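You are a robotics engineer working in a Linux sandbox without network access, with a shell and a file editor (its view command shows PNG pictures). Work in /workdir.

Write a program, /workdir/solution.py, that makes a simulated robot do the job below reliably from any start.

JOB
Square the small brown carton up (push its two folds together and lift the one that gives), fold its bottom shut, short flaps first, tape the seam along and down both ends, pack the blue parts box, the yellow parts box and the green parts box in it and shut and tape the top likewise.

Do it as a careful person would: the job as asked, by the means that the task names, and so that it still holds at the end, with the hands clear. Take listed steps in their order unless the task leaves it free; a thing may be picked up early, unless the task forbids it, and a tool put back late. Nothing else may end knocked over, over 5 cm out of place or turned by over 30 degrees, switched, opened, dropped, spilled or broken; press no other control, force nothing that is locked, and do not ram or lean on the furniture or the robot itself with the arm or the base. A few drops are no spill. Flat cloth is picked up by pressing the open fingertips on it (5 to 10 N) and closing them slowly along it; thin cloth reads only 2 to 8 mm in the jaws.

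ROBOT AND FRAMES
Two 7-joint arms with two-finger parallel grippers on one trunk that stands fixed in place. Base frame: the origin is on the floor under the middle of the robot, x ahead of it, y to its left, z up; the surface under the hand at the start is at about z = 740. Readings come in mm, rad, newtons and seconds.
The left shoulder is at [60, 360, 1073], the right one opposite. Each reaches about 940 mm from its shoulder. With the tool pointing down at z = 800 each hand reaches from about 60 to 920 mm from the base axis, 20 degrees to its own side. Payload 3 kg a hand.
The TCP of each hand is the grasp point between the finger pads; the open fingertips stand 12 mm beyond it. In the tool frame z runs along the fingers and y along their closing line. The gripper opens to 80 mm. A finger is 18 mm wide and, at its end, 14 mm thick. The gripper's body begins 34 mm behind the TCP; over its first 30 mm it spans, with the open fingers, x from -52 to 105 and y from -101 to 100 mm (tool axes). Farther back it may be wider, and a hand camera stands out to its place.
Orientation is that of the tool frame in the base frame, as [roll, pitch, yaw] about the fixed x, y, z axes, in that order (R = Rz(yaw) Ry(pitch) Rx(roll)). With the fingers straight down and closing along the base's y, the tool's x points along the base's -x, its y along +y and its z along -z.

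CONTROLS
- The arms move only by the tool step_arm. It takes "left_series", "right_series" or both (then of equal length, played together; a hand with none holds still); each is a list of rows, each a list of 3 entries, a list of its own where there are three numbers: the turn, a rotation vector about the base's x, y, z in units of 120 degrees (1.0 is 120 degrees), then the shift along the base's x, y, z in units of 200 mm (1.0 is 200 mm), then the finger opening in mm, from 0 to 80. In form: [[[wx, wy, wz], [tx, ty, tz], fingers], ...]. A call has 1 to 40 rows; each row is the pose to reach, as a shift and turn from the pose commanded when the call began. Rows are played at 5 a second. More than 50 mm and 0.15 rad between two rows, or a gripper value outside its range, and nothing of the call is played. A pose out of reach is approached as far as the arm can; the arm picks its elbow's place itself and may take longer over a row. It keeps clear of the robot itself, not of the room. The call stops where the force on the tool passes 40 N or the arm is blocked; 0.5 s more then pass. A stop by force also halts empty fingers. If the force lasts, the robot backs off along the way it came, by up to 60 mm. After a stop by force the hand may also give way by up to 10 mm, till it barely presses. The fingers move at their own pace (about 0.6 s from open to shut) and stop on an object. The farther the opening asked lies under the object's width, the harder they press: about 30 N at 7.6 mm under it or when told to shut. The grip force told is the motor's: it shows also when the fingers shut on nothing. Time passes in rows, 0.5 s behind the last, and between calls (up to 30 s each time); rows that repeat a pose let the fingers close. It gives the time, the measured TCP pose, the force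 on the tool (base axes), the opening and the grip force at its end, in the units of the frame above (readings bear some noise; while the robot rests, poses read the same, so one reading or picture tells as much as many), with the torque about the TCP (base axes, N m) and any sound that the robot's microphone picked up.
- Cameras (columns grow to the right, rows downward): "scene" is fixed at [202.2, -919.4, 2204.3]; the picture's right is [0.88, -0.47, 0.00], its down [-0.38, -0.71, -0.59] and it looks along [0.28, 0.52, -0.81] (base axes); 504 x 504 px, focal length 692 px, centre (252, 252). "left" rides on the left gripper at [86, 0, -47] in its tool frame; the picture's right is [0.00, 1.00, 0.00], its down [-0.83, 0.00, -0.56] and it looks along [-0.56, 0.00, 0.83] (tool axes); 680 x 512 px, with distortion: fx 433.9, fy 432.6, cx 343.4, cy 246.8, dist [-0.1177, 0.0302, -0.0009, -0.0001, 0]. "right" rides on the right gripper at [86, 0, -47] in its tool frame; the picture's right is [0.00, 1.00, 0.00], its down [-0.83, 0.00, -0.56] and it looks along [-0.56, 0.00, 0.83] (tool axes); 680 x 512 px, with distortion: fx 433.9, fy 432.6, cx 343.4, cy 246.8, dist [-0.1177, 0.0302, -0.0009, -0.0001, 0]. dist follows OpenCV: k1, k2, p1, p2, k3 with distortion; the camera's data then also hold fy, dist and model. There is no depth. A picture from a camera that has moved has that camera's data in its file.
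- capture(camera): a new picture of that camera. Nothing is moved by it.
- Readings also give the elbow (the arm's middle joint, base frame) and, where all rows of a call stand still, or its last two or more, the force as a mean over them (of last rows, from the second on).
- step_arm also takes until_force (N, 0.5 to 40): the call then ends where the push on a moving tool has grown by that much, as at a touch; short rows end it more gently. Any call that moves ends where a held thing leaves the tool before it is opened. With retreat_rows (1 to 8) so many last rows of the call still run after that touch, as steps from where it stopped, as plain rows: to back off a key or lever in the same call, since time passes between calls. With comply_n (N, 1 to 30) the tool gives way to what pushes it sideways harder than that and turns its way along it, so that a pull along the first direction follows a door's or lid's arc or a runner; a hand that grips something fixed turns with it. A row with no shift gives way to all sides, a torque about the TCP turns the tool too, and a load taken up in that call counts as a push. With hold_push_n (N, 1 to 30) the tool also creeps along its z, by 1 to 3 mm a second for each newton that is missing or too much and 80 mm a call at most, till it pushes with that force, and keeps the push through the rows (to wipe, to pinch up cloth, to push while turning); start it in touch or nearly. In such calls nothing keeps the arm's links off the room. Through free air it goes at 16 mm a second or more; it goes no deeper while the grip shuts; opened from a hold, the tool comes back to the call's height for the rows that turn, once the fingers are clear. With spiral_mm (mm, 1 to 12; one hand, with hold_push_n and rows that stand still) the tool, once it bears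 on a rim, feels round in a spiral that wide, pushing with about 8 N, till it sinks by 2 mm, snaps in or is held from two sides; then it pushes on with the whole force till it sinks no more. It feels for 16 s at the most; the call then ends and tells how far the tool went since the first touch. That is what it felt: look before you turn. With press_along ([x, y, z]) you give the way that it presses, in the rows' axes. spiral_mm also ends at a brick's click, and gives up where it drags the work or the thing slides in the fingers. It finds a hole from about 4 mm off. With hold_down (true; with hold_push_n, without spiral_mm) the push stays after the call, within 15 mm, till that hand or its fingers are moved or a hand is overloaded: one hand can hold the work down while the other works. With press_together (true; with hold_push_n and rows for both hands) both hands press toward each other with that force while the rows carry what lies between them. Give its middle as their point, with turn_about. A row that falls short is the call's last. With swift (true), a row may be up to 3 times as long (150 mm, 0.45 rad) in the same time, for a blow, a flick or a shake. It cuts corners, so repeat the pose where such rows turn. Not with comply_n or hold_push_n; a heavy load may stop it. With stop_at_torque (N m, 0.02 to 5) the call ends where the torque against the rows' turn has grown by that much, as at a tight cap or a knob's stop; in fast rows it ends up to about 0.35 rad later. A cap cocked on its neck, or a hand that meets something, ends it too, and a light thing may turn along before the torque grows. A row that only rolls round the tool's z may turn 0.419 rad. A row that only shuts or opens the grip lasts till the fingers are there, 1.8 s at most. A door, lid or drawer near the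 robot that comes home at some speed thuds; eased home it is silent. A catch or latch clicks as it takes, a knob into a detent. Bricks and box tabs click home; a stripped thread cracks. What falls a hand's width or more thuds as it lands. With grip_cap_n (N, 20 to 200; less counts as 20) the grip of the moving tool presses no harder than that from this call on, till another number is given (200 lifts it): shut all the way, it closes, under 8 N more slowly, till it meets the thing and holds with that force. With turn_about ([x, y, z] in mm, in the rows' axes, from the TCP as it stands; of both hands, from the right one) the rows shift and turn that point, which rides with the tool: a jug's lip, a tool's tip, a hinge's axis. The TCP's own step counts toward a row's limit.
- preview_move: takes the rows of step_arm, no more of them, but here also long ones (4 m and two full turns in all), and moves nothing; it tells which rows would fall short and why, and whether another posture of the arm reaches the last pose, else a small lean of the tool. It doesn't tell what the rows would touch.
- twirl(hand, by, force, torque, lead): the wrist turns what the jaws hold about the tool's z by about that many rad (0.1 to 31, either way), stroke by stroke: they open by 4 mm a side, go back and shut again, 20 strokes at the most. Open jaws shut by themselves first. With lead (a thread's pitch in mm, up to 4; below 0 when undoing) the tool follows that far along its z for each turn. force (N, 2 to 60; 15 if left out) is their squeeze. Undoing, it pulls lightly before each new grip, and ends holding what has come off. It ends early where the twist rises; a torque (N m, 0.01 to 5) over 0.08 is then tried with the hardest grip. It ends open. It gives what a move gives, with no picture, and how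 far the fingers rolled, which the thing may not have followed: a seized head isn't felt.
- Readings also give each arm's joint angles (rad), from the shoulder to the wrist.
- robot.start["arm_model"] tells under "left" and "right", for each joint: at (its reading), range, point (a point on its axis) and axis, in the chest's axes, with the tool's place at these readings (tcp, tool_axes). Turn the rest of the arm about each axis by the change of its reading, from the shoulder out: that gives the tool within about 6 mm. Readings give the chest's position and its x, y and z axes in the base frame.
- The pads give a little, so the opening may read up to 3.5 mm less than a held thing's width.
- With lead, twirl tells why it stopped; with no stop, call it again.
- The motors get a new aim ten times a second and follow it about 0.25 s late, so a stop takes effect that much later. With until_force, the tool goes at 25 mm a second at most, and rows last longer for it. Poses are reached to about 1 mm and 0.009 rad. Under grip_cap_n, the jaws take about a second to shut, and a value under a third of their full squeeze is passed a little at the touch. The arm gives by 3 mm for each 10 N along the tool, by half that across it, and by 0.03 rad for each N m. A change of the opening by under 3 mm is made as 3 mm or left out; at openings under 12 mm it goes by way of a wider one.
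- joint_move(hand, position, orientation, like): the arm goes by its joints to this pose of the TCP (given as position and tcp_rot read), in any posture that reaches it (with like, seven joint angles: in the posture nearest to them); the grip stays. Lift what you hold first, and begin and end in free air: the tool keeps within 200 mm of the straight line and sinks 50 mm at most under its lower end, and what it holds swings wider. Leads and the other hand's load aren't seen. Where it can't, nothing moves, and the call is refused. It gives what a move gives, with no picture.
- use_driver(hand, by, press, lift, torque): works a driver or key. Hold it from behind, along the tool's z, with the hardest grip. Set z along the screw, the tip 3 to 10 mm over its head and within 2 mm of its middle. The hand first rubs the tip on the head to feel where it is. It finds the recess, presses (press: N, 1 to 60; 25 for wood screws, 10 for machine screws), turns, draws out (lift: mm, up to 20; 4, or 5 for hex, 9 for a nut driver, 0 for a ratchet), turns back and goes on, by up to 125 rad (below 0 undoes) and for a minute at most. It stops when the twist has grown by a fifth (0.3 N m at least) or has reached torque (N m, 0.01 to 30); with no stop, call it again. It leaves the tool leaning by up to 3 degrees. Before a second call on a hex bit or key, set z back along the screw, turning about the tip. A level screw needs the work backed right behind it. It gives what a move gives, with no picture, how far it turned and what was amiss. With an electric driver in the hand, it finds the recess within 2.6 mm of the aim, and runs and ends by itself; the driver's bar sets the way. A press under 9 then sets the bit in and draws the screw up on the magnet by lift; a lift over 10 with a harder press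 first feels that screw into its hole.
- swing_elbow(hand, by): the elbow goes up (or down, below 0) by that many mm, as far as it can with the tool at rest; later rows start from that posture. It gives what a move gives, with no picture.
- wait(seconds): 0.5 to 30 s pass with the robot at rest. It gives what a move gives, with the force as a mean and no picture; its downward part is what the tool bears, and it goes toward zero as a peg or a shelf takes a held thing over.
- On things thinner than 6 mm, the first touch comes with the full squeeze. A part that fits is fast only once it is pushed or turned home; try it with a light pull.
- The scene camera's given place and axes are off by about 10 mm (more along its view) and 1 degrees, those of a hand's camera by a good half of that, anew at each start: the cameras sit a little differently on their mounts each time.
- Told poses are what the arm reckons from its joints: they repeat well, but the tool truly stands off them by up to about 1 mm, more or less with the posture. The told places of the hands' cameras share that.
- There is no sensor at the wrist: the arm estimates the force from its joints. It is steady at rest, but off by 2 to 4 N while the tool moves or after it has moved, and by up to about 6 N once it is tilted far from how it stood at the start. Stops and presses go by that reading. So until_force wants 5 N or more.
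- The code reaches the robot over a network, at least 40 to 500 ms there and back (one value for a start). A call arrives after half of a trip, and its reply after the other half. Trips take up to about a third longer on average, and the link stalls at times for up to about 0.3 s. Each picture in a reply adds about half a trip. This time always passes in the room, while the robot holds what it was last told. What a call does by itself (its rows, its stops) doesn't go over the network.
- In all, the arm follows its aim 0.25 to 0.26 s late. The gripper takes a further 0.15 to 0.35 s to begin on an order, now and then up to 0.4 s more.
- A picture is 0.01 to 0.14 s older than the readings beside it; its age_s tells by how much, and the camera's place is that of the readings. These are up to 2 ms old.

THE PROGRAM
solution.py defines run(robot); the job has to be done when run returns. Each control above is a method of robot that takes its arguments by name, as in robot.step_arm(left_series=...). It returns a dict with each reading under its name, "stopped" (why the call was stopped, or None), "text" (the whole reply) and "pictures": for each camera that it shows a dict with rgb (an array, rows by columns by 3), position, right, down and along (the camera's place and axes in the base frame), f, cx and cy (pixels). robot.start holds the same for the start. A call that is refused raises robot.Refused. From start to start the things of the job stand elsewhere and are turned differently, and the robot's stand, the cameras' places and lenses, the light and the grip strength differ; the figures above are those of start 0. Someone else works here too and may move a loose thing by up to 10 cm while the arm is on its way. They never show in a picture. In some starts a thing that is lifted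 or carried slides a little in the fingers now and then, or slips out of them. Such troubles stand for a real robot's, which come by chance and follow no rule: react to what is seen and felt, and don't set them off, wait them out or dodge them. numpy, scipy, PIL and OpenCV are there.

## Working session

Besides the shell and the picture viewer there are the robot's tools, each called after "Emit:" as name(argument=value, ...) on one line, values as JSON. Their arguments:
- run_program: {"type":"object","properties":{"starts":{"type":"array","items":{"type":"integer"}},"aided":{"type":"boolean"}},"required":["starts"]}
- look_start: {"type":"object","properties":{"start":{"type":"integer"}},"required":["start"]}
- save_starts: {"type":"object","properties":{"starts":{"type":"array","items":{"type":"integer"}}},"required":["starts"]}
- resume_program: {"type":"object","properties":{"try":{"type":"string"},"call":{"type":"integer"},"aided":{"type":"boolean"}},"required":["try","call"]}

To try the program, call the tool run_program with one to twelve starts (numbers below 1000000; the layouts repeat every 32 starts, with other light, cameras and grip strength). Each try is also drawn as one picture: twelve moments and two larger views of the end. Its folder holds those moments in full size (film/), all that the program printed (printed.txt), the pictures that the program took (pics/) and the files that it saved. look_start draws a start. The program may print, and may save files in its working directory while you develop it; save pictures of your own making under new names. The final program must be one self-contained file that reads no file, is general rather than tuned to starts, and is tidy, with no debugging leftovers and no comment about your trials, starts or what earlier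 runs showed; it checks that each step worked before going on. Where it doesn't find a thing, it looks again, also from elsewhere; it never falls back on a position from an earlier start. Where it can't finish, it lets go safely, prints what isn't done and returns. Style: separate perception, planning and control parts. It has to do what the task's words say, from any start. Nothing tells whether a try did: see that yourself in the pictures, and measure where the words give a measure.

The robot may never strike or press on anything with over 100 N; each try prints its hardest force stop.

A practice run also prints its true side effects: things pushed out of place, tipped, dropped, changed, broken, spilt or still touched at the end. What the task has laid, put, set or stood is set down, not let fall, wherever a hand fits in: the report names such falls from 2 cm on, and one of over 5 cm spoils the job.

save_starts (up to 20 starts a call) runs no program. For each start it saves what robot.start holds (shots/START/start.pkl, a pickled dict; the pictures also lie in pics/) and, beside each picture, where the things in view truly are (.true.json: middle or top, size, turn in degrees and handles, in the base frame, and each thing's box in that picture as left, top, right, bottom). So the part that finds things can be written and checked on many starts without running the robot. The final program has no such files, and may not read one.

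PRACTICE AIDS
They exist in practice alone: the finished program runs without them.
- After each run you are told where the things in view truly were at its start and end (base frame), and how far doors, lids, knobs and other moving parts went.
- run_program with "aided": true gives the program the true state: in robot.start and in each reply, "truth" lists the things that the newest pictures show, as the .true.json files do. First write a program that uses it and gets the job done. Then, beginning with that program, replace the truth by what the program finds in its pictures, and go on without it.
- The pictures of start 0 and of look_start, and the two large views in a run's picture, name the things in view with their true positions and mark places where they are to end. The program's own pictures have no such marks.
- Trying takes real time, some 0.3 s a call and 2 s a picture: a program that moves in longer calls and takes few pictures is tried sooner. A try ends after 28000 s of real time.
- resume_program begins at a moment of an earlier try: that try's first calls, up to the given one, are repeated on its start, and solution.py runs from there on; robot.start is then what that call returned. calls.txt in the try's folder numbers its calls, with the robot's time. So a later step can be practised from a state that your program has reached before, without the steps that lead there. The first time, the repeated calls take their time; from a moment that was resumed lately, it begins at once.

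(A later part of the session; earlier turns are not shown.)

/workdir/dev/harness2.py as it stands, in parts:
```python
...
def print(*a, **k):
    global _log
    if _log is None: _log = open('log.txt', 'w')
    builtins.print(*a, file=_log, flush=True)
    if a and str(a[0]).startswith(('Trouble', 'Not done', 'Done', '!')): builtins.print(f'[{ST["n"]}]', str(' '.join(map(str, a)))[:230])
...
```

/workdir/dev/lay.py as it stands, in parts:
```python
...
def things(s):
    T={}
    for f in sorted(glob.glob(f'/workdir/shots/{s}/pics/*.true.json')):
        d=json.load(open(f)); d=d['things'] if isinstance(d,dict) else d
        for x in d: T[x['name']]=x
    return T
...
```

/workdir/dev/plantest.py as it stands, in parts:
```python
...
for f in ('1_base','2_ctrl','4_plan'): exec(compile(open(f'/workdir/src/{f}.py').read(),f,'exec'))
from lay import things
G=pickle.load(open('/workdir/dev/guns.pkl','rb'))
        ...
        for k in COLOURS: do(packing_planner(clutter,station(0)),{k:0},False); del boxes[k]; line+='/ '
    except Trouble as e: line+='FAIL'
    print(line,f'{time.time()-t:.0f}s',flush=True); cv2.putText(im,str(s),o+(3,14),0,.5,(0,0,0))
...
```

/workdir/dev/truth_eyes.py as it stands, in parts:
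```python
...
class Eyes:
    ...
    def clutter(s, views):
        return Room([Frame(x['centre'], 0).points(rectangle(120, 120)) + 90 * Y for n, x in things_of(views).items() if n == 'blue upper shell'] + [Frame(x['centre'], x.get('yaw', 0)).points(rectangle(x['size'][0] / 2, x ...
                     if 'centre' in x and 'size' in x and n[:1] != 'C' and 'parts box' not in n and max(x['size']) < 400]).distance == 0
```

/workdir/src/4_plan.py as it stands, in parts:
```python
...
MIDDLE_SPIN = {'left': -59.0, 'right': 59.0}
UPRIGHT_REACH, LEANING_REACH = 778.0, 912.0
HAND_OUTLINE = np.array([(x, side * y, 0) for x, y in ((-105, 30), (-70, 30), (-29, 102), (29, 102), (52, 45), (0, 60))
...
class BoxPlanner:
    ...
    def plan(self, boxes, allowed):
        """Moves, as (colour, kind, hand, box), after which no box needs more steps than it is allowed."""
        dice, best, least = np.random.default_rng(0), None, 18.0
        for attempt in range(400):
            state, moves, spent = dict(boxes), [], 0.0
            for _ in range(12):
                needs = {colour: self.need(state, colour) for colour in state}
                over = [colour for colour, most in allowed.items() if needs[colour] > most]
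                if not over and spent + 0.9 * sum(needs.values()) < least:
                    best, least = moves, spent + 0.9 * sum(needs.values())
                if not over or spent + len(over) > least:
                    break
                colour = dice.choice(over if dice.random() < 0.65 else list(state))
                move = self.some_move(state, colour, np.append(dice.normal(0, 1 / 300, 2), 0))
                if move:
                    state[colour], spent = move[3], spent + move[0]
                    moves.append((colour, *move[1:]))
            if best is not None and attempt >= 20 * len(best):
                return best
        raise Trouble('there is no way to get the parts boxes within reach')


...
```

```bash
cd /workdir; cat src/3_see.py
```

```text
# ======================================================================================
# Perception
# ======================================================================================

INFO = []
# Things are modelled as sets of blocks. A block is four rows: a corner and its three edges.
UNIT_CORNERS = np.array(list(itertools.product((0.0, 1.0), repeat=3)))
UNIT_EDGES = np.array([(a, b) for a, b in itertools.combinations(UNIT_CORNERS, 2) if np.abs(a - b).sum() == 1])


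def block(x, y, z):
    """A block along the axes; x, y and z are each a half size or a pair of bounds."""
    low, high = np.array([v if np.ndim(v) else (-v, v) for v in (x, y, z)], float).T
    return np.vstack([low, np.diag(high - low)])


def placed(blocks, p, R):
    blocks = np.asarray(blocks) @ R.T
    blocks[:, 0] += p
    return blocks


def spots_in(blocks, unit_spots):
    """The points of each block that lie at these shares of its edges."""
    return blocks[:, :1] + unit_spots @ blocks[:, 1:]


def hidden(points, eye, blocks):
    """Which points are behind or in a block, as seen from the eye."""
    inverse = np.linalg.inv(blocks[:, 1:])
    skin = 0.25 / np.linalg.norm(blocks[:, None, 1:], axis=-1)
    start, way = (eye - blocks[:, :1]) @ inverse, (points - eye) @ inverse + 1e-12
    bounds = np.stack([(skin - start) / way, (1 - skin - start) / way])
    enter, leave = bounds.min(0).max(-1), bounds.max(0).min(-1)
    return ((enter < leave) & (enter < 1) & (leave > 0)).any(0)


def tube_blocks(opening, near, far):
    """The walls, near flaps, far flaps and hollow of a tube that lies along x, centred on the origin.

    The order is lower, left, upper, right; a flap's angle is 0 in line with its wall and 90 shut.
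    """
    rise, run = SHORT_WALL * vec(0, -cos(opening), sin(opening)), 2 * LEFT_FOLD * Y
    sides = np.array([run, rise, -run, -rise])
    corners = np.cumsum(sides, 0) - sides - (run + rise) / 2
    along = unit(sides)
    out = along[:, [0, 2, 1]] * (0, 1, -1)
    half = (WALL_HEIGHT / 2 + vec(LONG_HINGE, 0, LONG_HINGE, 0))[:, None] * X
    panels = [np.stack([corners - half, sides, 2 * half, CARD * out], 1)]
    for end, angles in ((-1, near), (1, far)):
        c, s = cos(np.array(angles, float))[:, None], sin(np.array(angles, float))[:, None]
        reach, face = end * c * X - s * out, c * out + end * s * X
        hinge = corners + end * half + CARD / 2 * (out - face)
        panels.append(np.stack([hinge + FLAP_NOTCH * along, sides - 2 * FLAP_NOTCH * along, FLAP_REACH * reach, CARD * face], 1))
    return np.concatenate(panels + [[(corners[0] - half[1], run, 2 * half[1], rise)]])


def lying_blocks(x, y, yaw, opening=2.0, *near):
    frame = Frame((x, y, TABLE), yaw)
    middle = frame.points((0, -SHORT_WALL / 2 * cos(opening), CARD + SHORT_WALL / 2 * sin(opening)))
    return placed(tube_blocks(opening, near or (0, 0, 0, 0), (0, 0, 0, 0)), middle, frame.R)


STOOD_UP = turn(90 * Y)


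def standing_blocks(rim, x, y, yaw, opening, *upper):
    lower = [0 if rim > RIM_UPRIGHT else 90] * 4
    return placed(tube_blocks(opening, upper, lower), vec(x, y, rim - WALL_HEIGHT / 2), turn(yaw * Z) @ STOOD_UP)


def box_blocks(size, floor, x, y, yaw):
    return placed([block(size[0] / 2, size[1] / 2, (0, size[2]))], vec(x, y, floor), turn(yaw * Z))


def held_box_blocks(pose, size):
    return placed([block(size[0] / 2 + 15, size[1] / 2 + 3, (-12, size[2] + 5))], pose.p, pose.R)


def hand_blocks(pose, gap, own):
    """The parts of a hand that may hide something from a camera."""
    parts = [block(x, sorted(side * (gap / 2 + np.array(y))), z) for side in (1, -1)
             for x, y, z in ((11, (-1, 17), (-15, 13)), (13, (-1, 34), (-45, -4)))]
    if not own:
        parts += [block((-55, 32), 105, (-125, -32)), block((30, 112), 25, (-80, -20)), block(55, 55, (-270, -125))]
    return placed(parts, pose.p, pose.R)


class Camera:
    """What has been learnt about a hand's camera: how it truly sits on its mount, and its colour cast."""

    def __init__(self):
        self.mount, self.cast = np.zeros(6), vec(0.08, 0.2)


class View:
    """A picture freed of its lens distortion, with the camera's pose."""

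    SIZE = (768, 576)

    def __init__(self, picture, camera, in_the_way):
        self.source = picture, camera, in_the_way
        self.camera, self.f, self.centre = camera, picture['f'], (vec(*self.SIZE) - 1) / 2
        u, _, v = np.linalg.svd(np.column_stack([picture[axis] for axis in ('right', 'down', 'along')]))
        self.told_R, self.told_p = u @ v, np.array(picture['position'], float)
        matrix = lambda fx, fy, cx, cy: np.array([(fx, 0, cx), (0, fy, cy), (0, 0, 1)], float)
        maps = cv2.initUndistortRectifyMap(matrix(self.f, picture.get('fy', self.f), picture['cx'], picture['cy']),
                                           np.array(picture.get('dist', np.zeros(5)), float), None,
                                           matrix(self.f, self.f, *self.centre), self.SIZE, cv2.CV_32FC1)
        self.rgb = cv2.remap(picture['rgb'], *maps, cv2.INTER_LINEAR, borderMode=cv2.BORDER_REPLICATE)
        self.settle()
        within = cv2.remap(np.ones(picture['rgb'].shape[:2], np.uint8), *maps, cv2.INTER_NEAREST)
        self.clear = cv2.erode(within & ~self.silhouette(in_the_way), np.ones((7, 7), np.uint8), borderValue=0)
        logs = np.log(cv2.GaussianBlur(self.rgb.astype(np.float32), None, 0.7) + 6)
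        self.brightest, self.known = np.exp(logs.max(2)) - 6, {}
        self.shades = np.dstack([logs[..., 1], logs[..., 0] - logs[..., 1], logs[..., 1] - logs[..., 2]])

    def settle(self):
        """Take on the camera's true seat."""
        self.R, self.p = self.told_R @ turn(self.camera.mount[:3]), self.told_p + self.told_R @ self.camera.mount[3:]

    def depth(self, points):
        return (points - self.p) @ self.R[:, 2]

    def project(self, points):
        seen = (points - self.p) @ self.R
        return self.centre + self.f * seen[..., :2] / np.maximum(seen[..., 2:], 1)

    def rays(self, pixels):
        """The directions of these pixels in the camera's own axes."""
        return unit(np.column_stack([(pixels - self.centre) / self.f, np.ones(len(pixels))]))

    def onto(self, pixels, height):
        """Where these pixels meet the level at this height."""
        rays = self.rays(pixels) @ self.R.T
        return self.p + rays * (height - self.p[2]) / np.minimum(rays[:, 2:], -1e-3)

    def read(self, image, pixels):
        """The image's values at a table of pixels; 0 outside it."""
        return cv2.remap(image, np.clip(pixels, -9, 9999).astype(np.float32), None, cv2.INTER_LINEAR)

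    def shows(self, points):
        return (self.read(self.clear, self.project(points)[:, None])[:, 0] > 0) & (self.depth(points) > 25)

    def silhouette(self, blocks, shrink=1):
        mask = np.zeros((self.SIZE[1] // shrink, self.SIZE[0] // shrink), np.uint8)
        points = spots_in(blocks, UNIT_CORNERS)
        if self.depth(points).min() < 10:
            points = spots_in(blocks, np.linspace(UNIT_EDGES[:, 0], UNIT_EDGES[:, 1], 25).reshape(-1, 3))
        pixels = (16 * ((self.project(points) + 0.5) / shrink - 0.5)).astype(np.int32)
        for own, ahead in zip(pixels, self.depth(points) >= 10):
            if ahead.any():
                cv2.fillConvexPoly(mask, cv2.convexHull(own[ahead]), 1, shift=4)
        return mask

    def tint(self):
        """The colour of each pixel, whatever its brightness, with the table's colour as zero."""
        return self.shades[..., 1:] - self.camera.cast.astype(np.float32)

    def likeness(self, stuff):
        """For each pixel, 1 where it has the colour of this stuff, falling to 0 where it has not."""
        if stuff not in self.known:
            (a, b), least, most, spread = TINTS[stuff]
            share, aside = cv2.split(cv2.transform(self.tint(), np.array([(a, b), (b, -a)]) / (a * a + b * b)))
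            margin = np.minimum(np.minimum(share - least, most - share), spread * np.maximum(share, 1) - np.abs(aside))
            self.known[stuff] = np.clip(0.5 + 5 * margin, 0, 1)
        return self.known[stuff]

    def evidence(self, stuff, hiders, shrink):
        """A small picture that is positive where the stuff is seen, and negative where neither it nor what may hide it is."""
        own, covers = self.likeness(stuff), np.max([self.likeness(other) for other in hiders], 0)
        votes = own - (1 - own) * (1 - covers) * (0.3 if stuff in COLOURS else 1)
        votes *= self.clear * np.clip((self.brightest - 12) / 15, 0, 1)
        return cv2.resize(votes, None, fx=1 / shrink, fy=1 / shrink, interpolation=cv2.INTER_AREA)


# Each stuff's usual tint, the least and the most of it that counts, and how far the hue may stray.
TINTS = {'card': ((0.155, 0.16), 0.55, 2.6, 0.4), 'blue': ((-0.58, -0.72), 0.5, 2, 0.3), 'yellow': ((0.17, 1.3), 0.5, 2, 0.13),
         'green': ((-0.79, 0.33), 0.5, 2, 0.35), 'red': ((0.98, -0.04), 0.55, 2, 0.25), 'tape': ((0.36, 0.6), 0.65, 2, 0.2)}


def calibrate(views, cameras):
    """Learn each camera's seat from how the views agree with each other, and its cast from the table. True if they can be learnt."""
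    sift, matcher = cv2.SIFT_create(900, contrastThreshold=0.02), cv2.BFMatcher()
    features = [sift.detectAndCompute(cv2.cvtColor(view.rgb, cv2.COLOR_RGB2GRAY), view.clear) for view in views]
    pairs, rays = [], []
    ray = lambda index, feature: views[index].rays(np.array([features[index][0][feature].pt]))[0]
    for i, j in itertools.combinations(range(len(views)), 2):
        if min(len(features[i][0]), len(features[j][0])) > 2 and np.linalg.norm(views[i].p - views[j].p) > 30:
            for best, second in matcher.knnMatch(features[i][1], features[j][1], k=2):
                if best.distance < 0.7 * second.distance:
                    pairs.append((i, j))
                    rays.append((ray(i, best.queryIdx), ray(j, best.trainIdx)))
    if len(pairs) < 60:
        return False
    pairs, rays = np.array(pairs), np.array(rays)
    usual = np.tile([0.5] * 3 + [5.0] * 3, len(cameras))

    def misses(mounts):
        for camera, mount in zip(cameras, mounts.reshape(-1, 6)):
            camera.mount = mount
        for view in views:
            view.settle()
        ways = np.einsum('nkij,nkj->nki', np.array([view.R for view in views])[pairs], rays)
        base = np.diff(np.array([view.p for view in views])[pairs], axis=1)
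        normals = np.cross(base, ways)
        return views[0].f * np.sum(normals[:, 0] * ways[:, 1], 1) / np.linalg.norm(normals, axis=(1, 2))

    mounts = np.zeros(len(usual))
    near = np.abs(misses(mounts)) < 20
    for scale in (3, 1, 0.4):
        mounts = least_squares(lambda m: np.append(misses(m)[near], 0.3 * m / usual), mounts, loss='cauchy',
                               f_scale=scale, x_scale=usual).x
    misses(mounts)
    table = np.array([(x, y, TABLE) for x in range(560, 860, 8) for y in range(-700, 500, 8)], float)
    for camera in cameras:
        tints = np.vstack([view.read(view.shades, view.project(table[view.shows(table)])[:, None])[:, 0, 1:]
                           for view in views if view.camera is camera and view.shows(table).any()])
        camera.cast = vec(0.08, 0.2)
        for reach in (0.15, 0.1, 0.05, 0.03):
            camera.cast = np.median(tints[np.linalg.norm(tints - camera.cast, axis=1) < reach], 0)
    return True


class Fitter:
    """Fits a model, a function from a few numbers to blocks, to what some views show.

    Colours are compared in cells that are about `grain` wide at the model's `place`.
    `stuffs` are its own and those that may hide it. Only its first `solid` blocks have edges.
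    """

    SHARES = (np.arange(8) + 0.5) / 8
    EDGE_SPOTS = (UNIT_EDGES[:, :1] + SHARES[:, None] * (UNIT_EDGES[:, 1:] - UNIT_EDGES[:, :1])).reshape(-1, 3)
    EDGE_WAYS = np.repeat(UNIT_EDGES[:, 1] - UNIT_EDGES[:, 0], len(SHARES), 0) / len(SHARES)

    def __init__(self, model, views, stuffs, place, grain, solid=None):
        self.whole, self.views, self.grain = model, views, grain
        self.model = lambda *values: model(*values)[:solid]
        wanted = [grain * view.f / np.linalg.norm(place - view.p) for view in views]
        self.shrinks = [min((2, 3, 4, 6, 8), key=lambda shrink: abs(shrink - own)) for own in wanted]
        self.votes = [view.evidence(stuffs[0], stuffs[1:], shrink) for view, shrink in zip(views, self.shrinks)]
        self.dice = np.random.default_rng(1)

    def cover(self, values):
        """How much more of the stuff than of anything else the model's silhouettes cover."""
        blocks = self.whole(*values)
        return sum(cv2.sumElems(votes * view.silhouette(blocks, shrink))[0]
                   for view, votes, shrink in zip(self.views, self.votes, self.shrinks))

    def search(self, guess, spread, rounds=10, count=60):
        """The values near a guess that cover best, by drawing ever closer round the best so far."""
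        middle, spread, kept = np.array(guess, float), np.array(spread, float), [(self.cover(guess), np.array(guess, float))]
        for _ in range(rounds):
            drawn = middle + spread * self.dice.normal(size=(count, len(middle)))
            kept = sorted(kept + [(self.cover(values), values) for values in drawn], key=lambda entry: -entry[0])[:count // 6]
            best = np.array([values for _, values in kept])
            middle, spread = (best[0] + best.mean(0)) / 2, 0.75 * best.std(0) + 0.25 * spread
        return kept[0][1]

    def edges(self, view, blocks, reach):
        """The spots on the model's edges that a view shows, their normals, and how sharply the picture changes along these."""
        points, ways = spots_in(blocks, self.EDGE_SPOTS).reshape(-1, 3), (self.EDGE_WAYS @ blocks[:, 1:]).reshape(-1, 3)
        index = np.flatnonzero((np.linalg.norm(ways, axis=1) > 1.5) & view.shows(points))
        index = index[~hidden(points[index], view.p, blocks)]
        if not len(index):
            return index, np.zeros((0, 2)), np.zeros((0, 2)), np.zeros((0, 2 * reach + 1))
        pixels = view.project(points[index])
        run = view.project(points[index] + 0.01 * ways[index]) - pixels
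        length = np.linalg.norm(run, axis=1, keepdims=True) + 1e-9
        normals, run = run[:, ::-1] * (1, -1) / length, run / length * np.minimum(100 * length, 40)
        grid = (pixels[:, None, None] + np.arange(-reach - 1, reach + 2)[:, None, None] * normals[:, None, None]
                + np.linspace(-0.45, 0.45, 9)[:, None] * run[:, None, None]).reshape(len(index), -1, 2)
        shape = len(index), 2 * reach + 3, 9, -1
        profiles = view.read(view.shades, grid).reshape(shape).mean(2)
        clear = view.read(view.clear, grid).reshape(shape).min((2, 3))
        sharpness = np.linalg.norm((profiles[:, 2:] - profiles[:, :-2]) * (0.5, 1.2, 1.0), axis=2) * clear[:, 2:] * clear[:, :-2]
        return index, pixels, normals, sharpness

    @staticmethod
    def trust(sharpness):
        return sharpness ** 2 / (sharpness ** 2 + 0.03 ** 2)

    def support(self, values, reach=1):
        """For each spot on the model's visible edges, how clearly the picture has an edge there."""
        blocks = self.model(*values)
        return np.concatenate([self.trust(self.edges(view, blocks, reach)[3].max(1)) for view in self.views] + [[0.0]])

    def merit(self, values, reach=1):
        return np.sum(self.support(values, reach) - 0.4)

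    def scan(self, values, which, choices):
        """The values with one of them set to the choice that the edges bear out best."""
        tries = [values] + [np.where(np.arange(len(values)) == which, choice, values) for choice in choices]
        return max(tries, key=lambda own: self.merit(own, 3))

    def polish(self, values, spread, tries):
        """Refine from several starts close by, since the two edges of a thin panel are easily taken for each other."""
        starts = [values + 0.4 * np.array(spread) * self.dice.normal(size=len(values)) * (k > 0) for k in range(tries)]
        return max((self.refine(start, spread, (6, 3, 3)) for start in starts), key=self.merit)

    def refine(self, values, spread, reaches):
        """Draw the model's edges onto the edges in the pictures."""
        start, spread = np.array(values, float), np.array(spread, float)
        values = start
        for reach in reaches:
            blocks, matches = self.model(*values), []
            for view in self.views:
                index, pixels, normals, sharpness = self.edges(view, blocks, reach)
                before, peak, after = sharpness[:, :-2], sharpness[:, 1:-1], sharpness[:, 2:]
                steps = np.arange(1 - reach, reach)
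                liking = ((peak > before) & (peak >= after)) * self.trust(peak) * np.exp(-(steps / reach) ** 2)
                best = np.arange(len(index)), liking.argmax(1)
                offset = steps[best[1]] + (after - before)[best] / np.maximum(2 * (2 * peak - before - after)[best], 1e-6)
                depth = view.depth(spots_in(blocks, self.EDGE_SPOTS).reshape(-1, 3)[index])
                weight = self.trust(peak[best]) * (liking[best] > 0) / np.hypot(0.25 * reach, 0.4 * view.f / depth)
                matches.append((view, index, normals, np.sum(pixels * normals, 1) + np.clip(offset, -reach, reach), weight))

            def misses(own):
                points = spots_in(self.model(*own), self.EDGE_SPOTS).reshape(-1, 3)
                return np.concatenate([weight * (np.sum(view.project(points[index]) * normals, 1) - goal)
                                       for view, index, normals, goal, weight in matches] + [(own - start) / spread])

            values = least_squares(misses, values, loss='cauchy', x_scale=spread, max_nfev=8).x
        return values

    def agreement(self, values):
        """How well the stuff ends at the model's outline, from 0 to 1, and how long a piece of outline shows."""
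        blocks, sums = self.whole(*values), np.zeros((2, 2))
        for view, votes, shrink in zip(self.views, self.votes, self.shrinks):
            inside = view.silhouette(blocks, shrink)
            grown = lambda mask, by: cv2.dilate(mask, np.ones((2 * by + 1, 2 * by + 1), np.uint8))
            bands = (grown(1 - inside, 2) - grown(1 - inside, 1), 1), (grown(inside, 2) - grown(inside, 1), -1)
            sums += [(np.sum(band * (sign * votes > 0.1)), np.sum(band * (np.abs(votes) > 0.1))) for band, sign in bands]
        return (sums[:, 0] / (sums[:, 1] + 1)).min(), sums[:, 1].min() * self.grain


def gun_blocks(x, y, yaw):
    """The red parts of the tape gun as it lies: its handle and the hub of its roll."""
    return placed(GUN_PARTS, vec(x, y, GUN_HEIGHT), turn(yaw * Z))


GUN_PARTS = np.concatenate([[block((-114, 13), 9.5, 13.5)]]
                           + [placed([block(34.5, 9.3, (22, 24))], GUN_HUB, turn(30 * k * Z)) for k in range(6)])


def carton_values(carton):
    return vec(*carton.p[:2], carton.yaw, carton.opening, *carton.flaps)


def carton_model(height):
    return lying_blocks if height == TABLE else lambda *values: standing_blocks(height, *values)


def carton_fitter(views, carton):
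    return Fitter(carton_model(carton.p[2]), views, ('card', 'tape', 'red', *COLOURS), carton.p, 3.5, solid=-1)


def looseness(carton):
    """How far off the opening and the flaps' angles may be: a flap that has been bent rests anywhere, unless it is held shut."""
    if carton.opening < 10:
        return np.full(5, 0.01)
    return np.append(3, np.select([carton.flaps < 15, carton.flaps == 90], [2, 0.01], 10))


def fit_carton(views, guess, loose=None):
    """How well the carton fits near a guess, and the carton as it fits best, or None."""
    fitter, start = carton_fitter(views, guess), carton_values(guess)
    loose, found = looseness(guess) if loose is None else np.maximum(loose, 0.01), [(0, None)]
    spread = vec(6, 6, 2, *np.minimum(loose, 4))
    for place, yaw, count in ((8, 3, 48), (35, 8, 90), (70, 14, 150), (70, 25, 240)):
        values = fitter.refine(fitter.search(start, [place, place, yaw, *loose], 14, count), spread, (10, 6))
        for flap in 4 + np.flatnonzero(loose[1:] > 5):
            choices = np.arange(-12, 95, 3.0)
            values = fitter.scan(values, flap, choices[np.abs(choices - start[flap]) < 2.5 * loose[flap - 3]])
        values = fitter.polish(values, spread, 5)
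        share, length = fitter.agreement(values)
        score = share + fitter.support(values, 2).mean()
        INFO.append((place, round(float(share), 2), int(length), round(float(score - share), 2)))
        if length > 250 and share > 0.75 and score > 1.4:
            found.append((score, Carton((*values[:2], guess.p[2]), values[2], values[3], values[4:])))
            if score > (1.5 if guess.opening < 10 else 1.68):
                break
    return max(found, key=lambda entry: entry[0])


def find_carton(views, last, bottom_taped):
    """The carton in any state that it may have got into since it was last seen, or None."""
    flat = last.with_flaps(dict.fromkeys(range(4), 0)) if last and last.p[2] == TABLE else Carton((700, -200, TABLE), 0, 2)
    flat.opening = 2
    if last is None:
        guesses = [(flat, None)]
    elif bottom_taped:
        guesses = [(Carton((*last.p[:2], RIM_BOTTOM_UP), last.yaw, 88, [90] * 4), None), (Carton((*last.p[:2], RIM_UPRIGHT), last.yaw, 88), None),
                   (Carton((*last.p[:2], RIM_UPRIGHT), last.yaw, 88, [45] * 4), [3] + [25] * 4)]
    else:
        guesses = [(flat, None), (Carton(flat.p, flat.yaw, 60, (0, 20, 0, 0)), (25, 2, 20, 2, 2))]
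        if last.p[2] > TABLE:
            guesses = [(Carton(last.p, last.yaw, 86, [45] * 4), [4] + [25] * 4)] + guesses
    found = [(0, None)]
    for guess, loose in [(last, None)] * (last is not None) + guesses:
        found.append(fit_carton(best_views(views, guess.points((0, -80 * (guess.p[2] == TABLE), 0)), 4), guess, loose))
        if found[-1][0] > 1.72:
            break
    return max(found, key=lambda entry: entry[0])[1]


def carton_stays(views, carton):
    """Whether these views, which may be too close to fit it by, have the carton where it was."""
    share, length = carton_fitter(views, carton).agreement(carton_values(carton))
    INFO.append((round(float(share), 2), int(length)))
    return share > 0.5 or length < 60


def tape_shows(views, carton, spots):
    """At how large a share of these spots of the seam the colour differs from that of the card on both sides."""
    across = np.array([-46, -12, 12, 46])[:, None, None] * X
    points, seen, taped = carton.points(spots + across), False, False
    for view in views:
        shown = view.shows(points.reshape(-1, 3)).reshape(4, -1).all(0)
        yellow = view.read(cv2.GaussianBlur(view.shades[..., 2], None, 1.5), view.project(points))
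        seen, taped = seen | shown, taped | shown & (yellow[1:3].min(0) - yellow[::3].max(0) > 0.04)
        INFO.append((100 * (yellow[1:3].min(0) - yellow[::3].max(0))[shown]).round().astype(int).tolist())
    return taped.sum() / max(seen.sum(), len(spots) / 2)


def patches(views, stuff, height, least):
    """Where on the table the views show patches of a stuff, taken to lie at this height and to cover `least` mm²."""
    spots = []
    for view in views:
        mask = cv2.morphologyEx((view.likeness(stuff) > 0.5) * view.clear, cv2.MORPH_CLOSE, np.ones((15, 15), np.uint8))
        _, _, stats, middles = cv2.connectedComponentsWithStats(mask)
        places = view.onto(middles[1:], height)
        areas = stats[1:, cv2.CC_STAT_AREA] * (view.depth(places) / view.f) ** 2
        spots += [(area, place) for area, place in zip(areas, places) if area > least and 470 < place[0] < 1010 and abs(place[1]) < 900]
    kept = []
    for _, place in sorted(spots, key=lambda spot: -spot[0]):
        if all(np.linalg.norm(place - other) > 35 for other in kept):
            kept.append(place)
    return kept[:8]


def best_views(views, place, count):
    """The views that have a place nearest to their middle."""
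    near = [view for view in views if view.shows(place + 30 * np.array([X, -X, Y, -Y])).any()]
    return sorted(near, key=lambda view: np.linalg.norm(view.project(place) - view.centre + (0, 50)))[:count]


BOX_LIES = (BOX, BOX[[0, 2, 1]], BOX[[1, 2, 0]])


def fit_box(views, colour, guess=None, floor=TABLE):
    """The parts box of this colour, on its base, side or end, or None. It is sought first where it is guessed."""
    starts = [(guess.p, guess.yaw, guess.size)] if guess else []
    starts += [(place, None, size) for size in BOX_LIES for place in patches(views, colour, floor + 0.75 * size[2], 700)]
    stuffs, found = [colour, *(set(COLOURS) - {colour})] + ['card'] * (floor == TABLE), [(0, None)]
    for place, yaw, size in starts:
        top = vec(*place[:2], floor + size[2])
        fitter = Fitter(lambda *values: box_blocks(size, floor, *values), best_views(views, top, 4), stuffs, top, 1.5)
        if not fitter.views:
            continue
        rough = [fitter.search((*place[:2], yaw), (5, 5, 4), 6, 30)] if yaw is not None else [
            fitter.search((*place[:2], turned), (14, 14, 20), 7, 30) for turned in (0, 60, 120)]
        values = fitter.polish(max(rough, key=fitter.cover), (4, 4, 3), 2)
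        share, length = fitter.agreement(values)
        score = share + fitter.support(values, 2).mean()
        INFO.append((round(float(share), 2), int(length), round(float(score - share), 2)))
        if length > 90 and share > 0.62 and score > 1.58:
            found.append((score, Box((*values[:2], floor), values[2], size)))
            if score > 1.72:
                break
    return max(found, key=lambda entry: entry[0])[1]


def fit_gun(views, guess=None):
    """The frame of the tape gun that lies on its side, at the place to grip it; or None."""
    starts = [(*guess.p[:2], guess.yaw)] if guess else []
    starts += [(*(place - off * vec(cos(yaw), sin(yaw), 0))[:2], yaw) for place in patches(views, 'red', TABLE + 48, 1500)
               for yaw in (0, 60, -60, 180) for off in (-50, 75)]
    found = [(0, None)]
    for start in starts:
        place = vec(*start[:2], GUN_HEIGHT)
        near = best_views(views, place, 4)
        if near:
            values = Fitter(gun_blocks, near, ('red', 'card'), place, 3.5).search(start, (20, 20, 12), 9, 48)
            fitter = Fitter(gun_blocks, near, ('red', 'card'), place, 1.5)
            values = fitter.search(values, (2, 2, 1), 8, 36)
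            share, length = fitter.agreement(values)
            INFO.append((round(float(share), 2), int(length)))
            if length > 180 and share > 0.8:
                found.append((share, Frame((*values[:2], GUN_HEIGHT), wrap(values[2]))))
                if share > 0.88 and (length > 350 or start is starts[0] and guess):
                    break
    return max(found, key=lambda entry: entry[0])[1]


def map_clutter(views, known):
    """Which cells of the map are not bare table, leaving out the things whose blocks are known and their shadows."""
    cells = np.dstack([*(MAP_ORIGIN[:, None, None] + MAP_CELL * np.indices(MAP_SHAPE)), np.full(MAP_SHAPE, TABLE)])
    seen, bare, behind = np.zeros((3, *MAP_SHAPE), np.float32)
    for view in views:
        tint, light = cv2.GaussianBlur(view.tint(), None, 1.5), view.shades[..., 0]
        plain = (np.abs(tint) < (0.06, 0.085)).all(2) & (np.abs(light - cv2.GaussianBlur(light, None, 4)) < 0.06)
        covered = cv2.dilate(view.silhouette(known), np.ones((11, 11), np.uint8))
        read = lambda mask: view.read(mask.astype(np.float32), view.project(cells)) > 0.5
        shown = read(view.clear) & (view.depth(cells) > 50) & (view.depth(cells) < 650)
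        seen += shown & ~read(covered)
        bare += shown & ~read(covered) & read(plain)
        behind += shown & read(covered)
    taken = (np.where(seen > 0, bare < 0.34 * seen, behind == 0) & (cells[..., 0] > BRINK + 10)).astype(np.uint8)
    for change in (cv2.MORPH_CLOSE, cv2.MORPH_OPEN):
        taken = cv2.morphologyEx(taken, change, np.ones((3, 3), np.uint8))
    labels = cv2.connectedComponents(taken)[1]
    apart = map_distances([hull(corners) for corners in spots_in(known, UNIT_CORNERS)]) > 30
    return (taken > 0) & np.isin(labels, labels[apart])


class Eyes:
    """Takes pictures with the hands' cameras."""

    def __init__(self, robot, arms):
        self.robot, self.arms = robot, arms
        self.cameras, self.calibrated = {hand: Camera() for hand in HANDS}, False

    def look(self, *hands, load=()):
        """A view from each of these hands. `load` are the blocks of what is carried."""
        views = []
        for hand in hands:
            blocks = [hand_blocks(self.arms.measured(other), self.arms.gap(other), other == hand) for other in HANDS]
            picture = self.robot.capture(camera=hand)['pictures'][hand]
            views.append(View(picture, self.cameras[hand], np.concatenate([*blocks, *load])))
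        return views

    def checked(self, views):
        """The same views once the cameras are calibrated, which the first ones of the table serve for."""
        if not self.calibrated:
            self.calibrated = calibrate(views, list(self.cameras.values()))
            views = [View(*view.source) for view in views]
        return views
```

```bash
cd /workdir; cat dev/harness2.py dev/mk.sh dev/show.py dev/ed.py dev/lay.py; nproc; (timeout 400 python3 dev/plantest.py 0 3 4 5 10 13 26)
```

```text
import builtins, sys, traceback
_log = None
def print(*a, **k):
    global _log
    if _log is None: _log = open('log.txt', 'w')
    builtins.print(*a, file=_log, flush=True)
    if a and str(a[0]).startswith(('Trouble', 'Not done', 'Done', '!')): builtins.print(f'[{ST["n"]}]', str(' '.join(map(str, a)))[:230])
ST = dict(n=0, last={}, hist={}, sounds='')
class Counted:
    def __init__(s, robot): s.robot = robot
    def __getattr__(s, k):
        v = getattr(s.robot, k)
        if k in ('start', 'Refused') or not callable(v): return v
        def f(**kw):
            r = v(**kw); ST['n'] += 1
            if k == 'capture': r['pictures'][kw['camera']]['truth'] = r.get('truth')
            return r
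        return f
def caller():
    f = sys._getframe(2); names = []
    while f:
        if f.f_code.co_qualname.startswith('Job.') and f.f_code.co_name not in ('run', '<lambda>', '<genexpr>'): names.append((f.f_code.co_name, f.f_lineno))
        f = f.f_back
    return names or [('?', 0)]
def wrapm(cls, name):
    def deco(g):
        old = getattr(cls, name); setattr(cls, name, lambda s, *a, **k: g(old, s, *a, **k))
    return deco
@wrapm(Arms, '_play')
def _(old, a, rows, options):
    c = caller()
    try: return old(a, rows, options)
    finally:
        job = ST['job']; R = job.carton.R if job.carton else np.eye(3); heard = a.reading.get('heard') or ''
        big = [h for h in HANDS if h in rows and (np.abs(a.lag(h)).max() > 1.6 or np.abs(a.force(h)).max() > 5.5)]
        if big or heard or a.reading['stopped'] or c[0][0] in ('grip', 'roll'):
            print(f"  [{ST['n']}] {c[0][0]}:{c[0][1]}", *[f"| {h[0]} lag{a.lag(h) @ R} F{a.force(h) @ R} g{a.gap(h):.1f}" for h in rows], heard, str(a.reading['stopped'] or '')[:60],
                  f"j4={a.joints('right')[3]:.2f}" if c[0][0] == 'roll' else '')
        if 'thud' in str(heard): print('! thud in', c[:2])
@wrapm(Eyes, 'look')
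def _(old, e, *hands, **k):
    views = old(e, *hands, **k); c = caller(); tag = next((n for n, _ in c if n not in ('see_carton', 'check_carton', 'see_box', 'approach')), '?').replace('_', '') + ('C' if c[0][0] == 'check_carton' else '')
    for i, (h, v) in enumerate(zip(hands, views)):
        n = ST['n'] - len(hands) + i + 1; v.name = f'v{n:03d}_{tag}_{h[0]}'
        pickle.dump(dict(pic=v.source[0], way=v.source[2], truth=v.source[0]['truth'], cam=h, tag=tag, reading={k: x for k, x in e.arms.reading.items() if k.startswith(('left', 'right'))}), open(v.name + '.pkl', 'wb'))
    for name, x in truths(views).items():
        if name.endswith(('parts box', 'tape gun')):
            p = np.array(x['centre'], float); held = [h for h in HANDS if np.linalg.norm(e.arms.measured(h).p - p) < (40 if 'box' in name else 120) and 15 < e.arms.gap(h) < 56]
            if held:
                m = e.arms.measured(held[0]); print(f"    HELD {tag} {name[:5]} c{(p - m.p) @ m.R}", f"h{(np.array(x['handles'][0]) - m.p) @ m.R}" if x.get('handles') else '', f"tilt {x.get('tilt')} g{e.arms.gap(held[0]):.1f}"); ST['last'].pop(name, None)
            else:
                if name in ST['last'] and np.linalg.norm(p - ST['last'][name]) > 15 and not (tag == 'dragbox' and c[0][0] == 'see_box' and c[1][0] != 'approach') and p[2] < 765.5 + 20 * ('gun' in name) and not ST['job'].packed.get(name.split()[0]):
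                    print(f"! moved {name[:6]} {ST['last'][name]} -> {p} tilt {x.get('tilt')} in {tag}")
                ST['last'][name] = p
    return views
def truths(views): return things_of([dict(truth=v.source[0].get('truth')) for v in views])
def info(): r = INFO[:]; INFO.clear(); return r if len(r) < 5 else r[:2] + [f'{len(r)} more']
def wrapf(g):
    old = globals()[g.__name__[1:]]
    def f(*a, **k):
        t = time.time(); r = old(*a, **k); g(r, time.time() - t, *a, **k); return r
    globals()[g.__name__[1:]] = f
@wrapf
def _fit_carton(r, t, views, guess, loose=None):
    c = r[1]; T = truths(views); rim = guess.p[2]; err = ''
    if c is not None and T:
        f = true_front(T) if rim == TABLE else true_standing(T, c)
        op = next((T[k]['now'] for k in ('C left wall', 'C right wall') if k in T), np.nan); fl = np.array([T.get(f"C {w} {'top' if rim == RIM_UPRIGHT else 'bottom'} flap", {}).get('now', np.nan) for w in ('front', 'left', 'back', 'right')])
        if rim == RIM_UPRIGHT: fl = fl[[0, 3, 2, 1]]; op = 180 - op
        if f is not None:
            e = np.r_[f.local(c.p)[:2], c.yaw - f.yaw, c.opening - op]; err = f"err{e} {(c.flaps - fl).round()}" + (' BAD' if np.abs(e[:3]).max() > 4 else '')
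    print(f"    [{ST['n']}] CARTON {caller()[0][0]}", 'None' if c is None else f'{c.p} {c.yaw:.1f} op{c.opening:.1f} {c.flaps.round()}', err, *info(), f'{t:.1f}s', flaps_text(T) if c is None else '')
@wrapf
def _fit_box(b, t, views, colour, guess=None, floor=TABLE):
    x = truths(views).get(colour + ' parts box'); e = b and x and np.r_[b.p[:2] - x['centre'][:2], wrap(b.yaw - x['yaw'], 180)]
    print(f"    [{ST['n']}] BOX {colour}", b and f'{b.p} {b.yaw:.0f} {b.size[2]:.0f}', 'err', e, 'BAD' * bool(e is not None and np.abs(e).max() > 4), *info(), f'{t:.1f}s', x and b is None and (x['centre'], x['tilt']) or '')
@wrapf
def _fit_gun(g, t, views, guess=None):
    x = true_gun(truths(views)); print(f"    [{ST['n']}] GUN", fr(g), 'err', g and x and np.r_[x.local(g.p)[:2], g.yaw - x.yaw], *info(), f'{t:.1f}s')
@wrapf
def _carton_stays(r, t, views, carton):
    T = truths(views); f = true_front(T) if carton.p[2] == TABLE else true_standing(T, carton)
    print(f"    [{ST['n']}] STAYS {caller()[1][0]}", r, *info(), 'off', f and f.local(carton.p)[:2])
@wrapf
def _tape_shows(r, t, *a): print(f"    [{ST['n']}] TAPE {r:.2f}", *info())
@wrapf
def _calibrate(r, t, views, cams): print('CALIB', r, [(c.mount, c.cast.round(2).tolist()) for c in cams], f'{t:.1f}s')
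@wrapf
def _map_clutter(r, t, *a): cv2.imwrite('clutter.png', (255 - 150 * r[::-1, ::-1]).astype(np.uint8))
@wrapm(BoxPlanner, 'plan')
def _(old, p, boxes, allowed):
    t = time.time(); r = old(p, boxes, allowed)
    if r: print('  PLAN', [(str(m[0]), m[1], m[2], m[3].p[:2].round().tolist(), round(m[3].yaw)) for m in r], f'{time.time() - t:.1f}s')
    return r
def enc(v):
    if isinstance(v, (Pose, Frame, Camera)): return ('obj', type(v).__name__, dict(v.__dict__))
    if isinstance(v, dict): return {k: enc(x) for k, x in v.items()}
    return set(v) if isinstance(v, set) else v
def dec(v):
    if isinstance(v, tuple) and v and isinstance(v[0], str) and v[0] == 'obj':
        o = object.__new__(globals()[v[1]]); o.__dict__.update(v[2])
        if v[1] == 'Box': o.size = next(s for s in BOX_LIES if (s == o.size).all())
        return o
    return {k: dec(x) for k, x in v.items()} if isinstance(v, dict) else v
@wrapm(Job, 'next_step')
def _(old, job):
    step = old(job); name = step.__name__ if step else 'end'
    ST['hist'][ST['n']] = enc(dict(aim=job.arms.aim, opening=dict(job.arms.opening), job={k: v for k, v in job.__dict__.items() if k not in ('arms', 'eyes', 'put_down')}, eyes={k: v for k, v in job.eyes.__dict__.items() if k not in ('robot', 'arms')}))
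    pickle.dump(ST['hist'], open('state.pkl', 'wb'))
    print(f"== {name} @{ST['n']} t={job.arms.reading['t']:.0f}")
    ST['count'] = ST.get('count', 0) + (name in STOP)
    if name in STOP and ST['count'] >= int(os.environ.get('X', STOPN)): raise SystemExit
    return step
def run(robot):
    job = ST['job'] = Job(Counted(robot))
    if RESUME:
        import glob
        ST['n'] = RESUME[1]; hist = pickle.load(open(glob.glob(f'/workdir/runs/{RESUME[0]}*/state.pkl')[0], 'rb')); ST['hist'] = {n: v for n, v in hist.items() if n <= RESUME[1]}
        st = dec(hist[RESUME[1]]); job.arms.aim, job.arms.opening = st['aim'], st['opening']; job.__dict__.update(st['job']); job.eyes.__dict__.update(st['eyes'])
    try: globals().get('experiment', Job.run)(job)
    except SystemExit: print('! stopped')
    except Exception: print('! ' + traceback.format_exc()[-220:]); print(traceback.format_exc())
#!/bin/bash
# usage: [STOP="a b" STOPN=1 PAT=3 EXTRA=file] mk.sh [run call]
cd /workdir
{ cat src/1_base.py src/2_ctrl.py src/3_see.py src/4_plan.py src/5_job.py dev/truth.py; echo "STOP, STOPN, PATIENCE = '$STOP'.split(), ${STOPN:-1}, ${PAT:-4}"; if [ -n "$1" ]; then echo "RESUME = ('$1', $2)"; else echo "RESUME = None"; fi; cat dev/harness2.py $EXTRA; } > solution.py
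python3 -m py_compile solution.py
# usage: show.py run cols scale numbers...   (montage of saved views)
import sys,glob,pickle,cv2,numpy as np
run,cols,sc=sys.argv[1],int(sys.argv[2]),float(sys.argv[3]); ims=[]
for n in sys.argv[4:]:
    r,n=n.split(':') if ':' in n else (run,n)
    for f in sorted(glob.glob(f'/workdir/runs/{r}*/v{int(n):03d}_*.pkl' if n.isdigit() else f'/workdir/runs/{r}*/v*{n}*.pkl')):
        im=cv2.resize(pickle.load(open(f,'rb'))['pic']['rgb'][...,::-1],(int(680*sc),int(512*sc)),interpolation=cv2.INTER_AREA); cv2.putText(im,f.split('/')[-2][4:].replace('start','')+' '+f.split('/')[-1][:-4],(3,13),0,.45,(0,255,255),1); ims.append(im)
ims+=[ims[0]*0]*(-len(ims)%cols); cv2.imwrite('/tmp/m.png',np.vstack([np.hstack(ims[i:i+cols]) for i in range(0,len(ims),cols)])); print(len(ims),'ok')
class ed:
    def __init__(s,name): s.p='/workdir/'+(name if '/' in name else 'src/'+name+'.py'); s.s=open(s.p).read()
    def __enter__(s): return s
    def __exit__(s,t,*a):
        if t is None: open(s.p,'w').write(s.s)
    def rep(s,a,b,n=1):
        assert s.s.count(a)==n,(s.s.count(a),a); s.s=s.s.replace(a,b)
    def between(s,a,b,new):
        i=s.s.index(a); j=s.s.index(b,i) if b else len(s.s); s.s=s.s[:i]+new+s.s[j:]
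import json,glob,numpy as np,cv2
def things(s):
    T={}
    for f in sorted(glob.glob(f'/workdir/shots/{s}/pics/*.true.json')):
        d=json.load(open(f)); d=d['things'] if isinstance(d,dict) else d
        for x in d: T[x['name']]=x
    return T
if __name__=='__main__':
  S=0.2; W,H=270,130; im=np.full((H*8,W*4,3),255,np.uint8)
  for s in range(32):
    T=things(s); o=np.array([(s%4)*W,(s//4)*H])
    px=lambda p:(o+np.array([(550-p[1])*S,(1080-p[0])*S])).astype(int)
    def rect(c,yaw,a0,a1,b0,b1,col):
        e=np.array([np.cos(np.radians(yaw)),np.sin(np.radians(yaw))]); n=np.array([-e[1],e[0]])
        cv2.polylines(im,[np.array([px(np.array(c[:2])+a*e+b*n) for a,b in((a0,b0),(a1,b0),(a1,b1),(a0,b1))])],True,col,1)
    cv2.line(im,px((548,550)),px((548,-620)),(0,0,0)); cv2.line(im,px((548,0)),px((500,0)),(0,0,0))
    c=T.get('small brown carton'); line=f'{s:2d} '
    if c: rect(c['centre'],c['yaw'],-120,290,-136,136,(40,90,140)); line+=f"C{c['centre'][:2]} {c['yaw']} "
    for n,col in(('blue',(255,0,0)),('yellow',(0,190,220)),('green',(0,150,0))):
        b=T.get(n+' parts box')
        if b: rect(b['centre'],b['yaw'],-55,55,-26,26,col); line+=f"{n[0]}{b['centre'][:2]} "
    for n,x in T.items():
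        if 'gun' in n: cv2.circle(im,px(x['centre']),8,(0,0,255)); line+=f"GUN{x['centre']} {x['yaw']} {x.get('handles')}"
        elif 'carton' not in n and 'parts box' not in n and 'centre' in x: cv2.circle(im,px(x['centre']),2,(100,100,100))
    cv2.putText(im,str(s),o+(3,12),0,.4,(0,0,0)); print(line.replace('.0',''))
  cv2.imwrite('/tmp/m.png',im)
2
 3 y-165 y:ll . | | / y:ll . / FAIL 61s
 4 y-100 b:ll . | | / y:ll . / FAIL 64s
 5 y-60 y:ll b:ll . | | b:ll . / y:ll . / FAIL 66s
10 y-80 g:dl . | | FAIL 75s
13 y-250 FAIL 79s
```

```bash
cd /workdir; sed -i 's/for attempt in range(400)/for attempt in range(ATTEMPTS)/' src/4_plan.py; sed -i 's/^UPRIGHT_REACH, LEANING_REACH = 778.0, 912.0/UPRIGHT_REACH, LEANING_REACH = 778.0, 912.0\nATTEMPTS = 400/' src/4_plan.py; sed -i 's/^from lay import things/from lay import things; ATTEMPTS=60/' dev/plantest.py; sed -i "s/except Trouble as e: line+='FAIL'/except Trouble as e: line+='FAIL '+str({k:(b.p[:2].round().tolist(),round(b.yaw)) for k,b in boxes.items()})/" dev/plantest.py; timeout 500 python3 dev/plantest.py 0 3 4 5 10 13 26
```

```text
 3 y-165 y:ll . | | / y:ll . / FAIL {'green': ([890.0, 118.0], 169)} 11s
 4 y-100 b:ll . | | / y:ll . / FAIL {'green': ([903.0, 117.0], -11)} 11s
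 5 y-60 y:ll b:ll . | | b:ll . / y:ll . / FAIL {'green': ([895.0, 66.0], -42)} 12s
10 y-80 g:dl . | | FAIL {'blue': ([915.0, 106.0], 109), 'yellow': ([658.0, 217.0], 137), 'green': ([777.0, 150.0], 88)} 11s
13 y-250 FAIL {'blue': ([689.0, -23.0], -152), 'yellow': ([906.0, -98.0], 19), 'green': ([826.0, 21.0], -26)} 12s
26 y-120 y:ll . | | b:ll . / / FAIL {'green': ([919.0, 209.0], 142)} 11s
```

```bash
cd /workdir; python3 - <<'E'
import sys; sys.path.insert(0,'dev')
from lay import things
for s in (3,13):
    for n,x in things(s).items():
        print(s,n,{k:x[k] for k in x if k in('centre','size','yaw','top')})
E
```

```text
3 small brown carton {'centre': [657.0, -165.0, 742.0], 'size': [240.0, 101.0, 4.0], 'yaw': -84.0}
3 blue parts box {'centre': [619.0, 89.0, 760.0], 'size': [110.0, 52.0, 40.0], 'yaw': 121.0}
3 small brown carton inside {'top': [613.0, -170.0, 828.0], 'size': [228.0, 158.0], 'yaw': -84.0}
3 yellow parts box {'centre': [731.0, 41.0, 760.0], 'size': [110.0, 52.0, 40.0], 'yaw': -79.0}
3 green parts box {'centre': [890.0, 118.0, 760.0], 'size': [110.0, 52.0, 40.0], 'yaw': 169.0}
3 small brown carton back bottom flap {'centre': [580.0, -344.0, 752.0]}
3 small brown carton front bottom flap {'centre': [564.0, -175.0, 742.0]}
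3 small brown carton left bottom flap {'centre': [564.0, -139.0, 749.0]}
3 small brown carton right bottom flap {'centre': [587.0, -378.0, 745.0]}
3 small brown carton back wall {'centre': [674.0, -334.0, 752.0]}
3 small brown carton left wall {'centre': [653.0, -130.0, 749.0]}
3 small brown carton right wall {'centre': [677.0, -370.0, 745.0]}
3 red button {'centre': [640.0, 280.0, 746.0], 'size': [18.0, 18.0, 12.0], 'yaw': -90.0}
3 cream shaft socket {'centre': [633.0, 359.0, 750.0], 'size': [34.0, 20.0, 20.0], 'yaw': -80.0}
3 small brown carton back top flap {'centre': [767.0, -325.0, 752.0]}
3 small brown carton front top flap {'centre': [750.0, -156.0, 742.0]}
13 small brown carton {'centre': [672.0, -248.0, 742.0], 'size': [240.0, 101.0, 4.0], 'yaw': -88.0}
13 blue parts box {'centre': [689.0, -23.0, 760.0], 'size': [110.0, 52.0, 40.0], 'yaw': -152.0}
13 small brown carton inside {'top': [628.0, -250.0, 828.0], 'size': [228.0, 158.0], 'yaw': -88.0}
13 yellow parts box {'centre': [906.0, -98.0, 760.0], 'size': [110.0, 52.0, 40.0], 'yaw': 19.0}
13 green parts box {'centre': [826.0, 21.0, 760.0], 'size': [110.0, 52.0, 40.0], 'yaw': -26.0}
13 red button {'centre': [640.0, 180.0, 746.0], 'size': [18.0, 18.0, 12.0], 'yaw': -90.0}
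13 cream shaft socket {'centre': [633.0, 258.0, 750.0], 'size': [34.0, 20.0, 20.0], 'yaw': -80.0}
13 white catch {'centre': [699.0, 265.0, 745.0], 'size': [26.0, 14.0, 10.0], 'yaw': -105.0}
13 blue upper shell {'centre': [760.0, 160.0, 750.0], 'size': [92.0, 38.0, 20.0], 'yaw': 5.0}
13 small brown carton back bottom flap {'centre': [583.0, -421.0, 752.0]}
13 small brown carton front bottom flap {'centre': [578.0, -251.0, 742.0]}
13 yellow lock block {'centre': [620.0, 355.0, 748.0], 'size': [12.0, 18.0, 17.0], 'yaw': -70.0}
13 steel spring {'centre': [695.0, 345.0, 744.0], 'size': [11.0, 11.0, 9.0], 'yaw': -90.0}
13 small brown carton left bottom flap {'centre': [581.0, -216.0, 749.0]}
13 small brown carton right bottom flap {'centre': [588.0, -456.0, 745.0]}
13 small brown carton back wall {'centre': [677.0, -418.0, 752.0]}
```

```bash
cd /workdir; python3 - <<'E'
import cv2,glob,numpy as np
ims=[cv2.imread(f) for f in sorted(glob.glob('runs/0[56]*/clutter.png'))[-3:]]
print(sorted(glob.glob('runs/0[56]*/clutter.png'))[-3:])
a=np.hstack(ims)
b=np.hstack([cv2.resize(cv2.imread(glob.glob(f'shots/{s}/pics/*scene.png')[0])[60:420,60:460],(450,405)) for s in (3,13,26)])
cv2.imwrite('/tmp/m.png',np.vstack([a[:, :1350] if a.shape[1]>=1350 else cv2.copyMakeBorder(a,0,0,0,1350-a.shape[1],0),b]))
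E
```

```text
['runs/059_start41/clutter.png', 'runs/060_start41/clutter.png', 'runs/060_start57/clutter.png']
```

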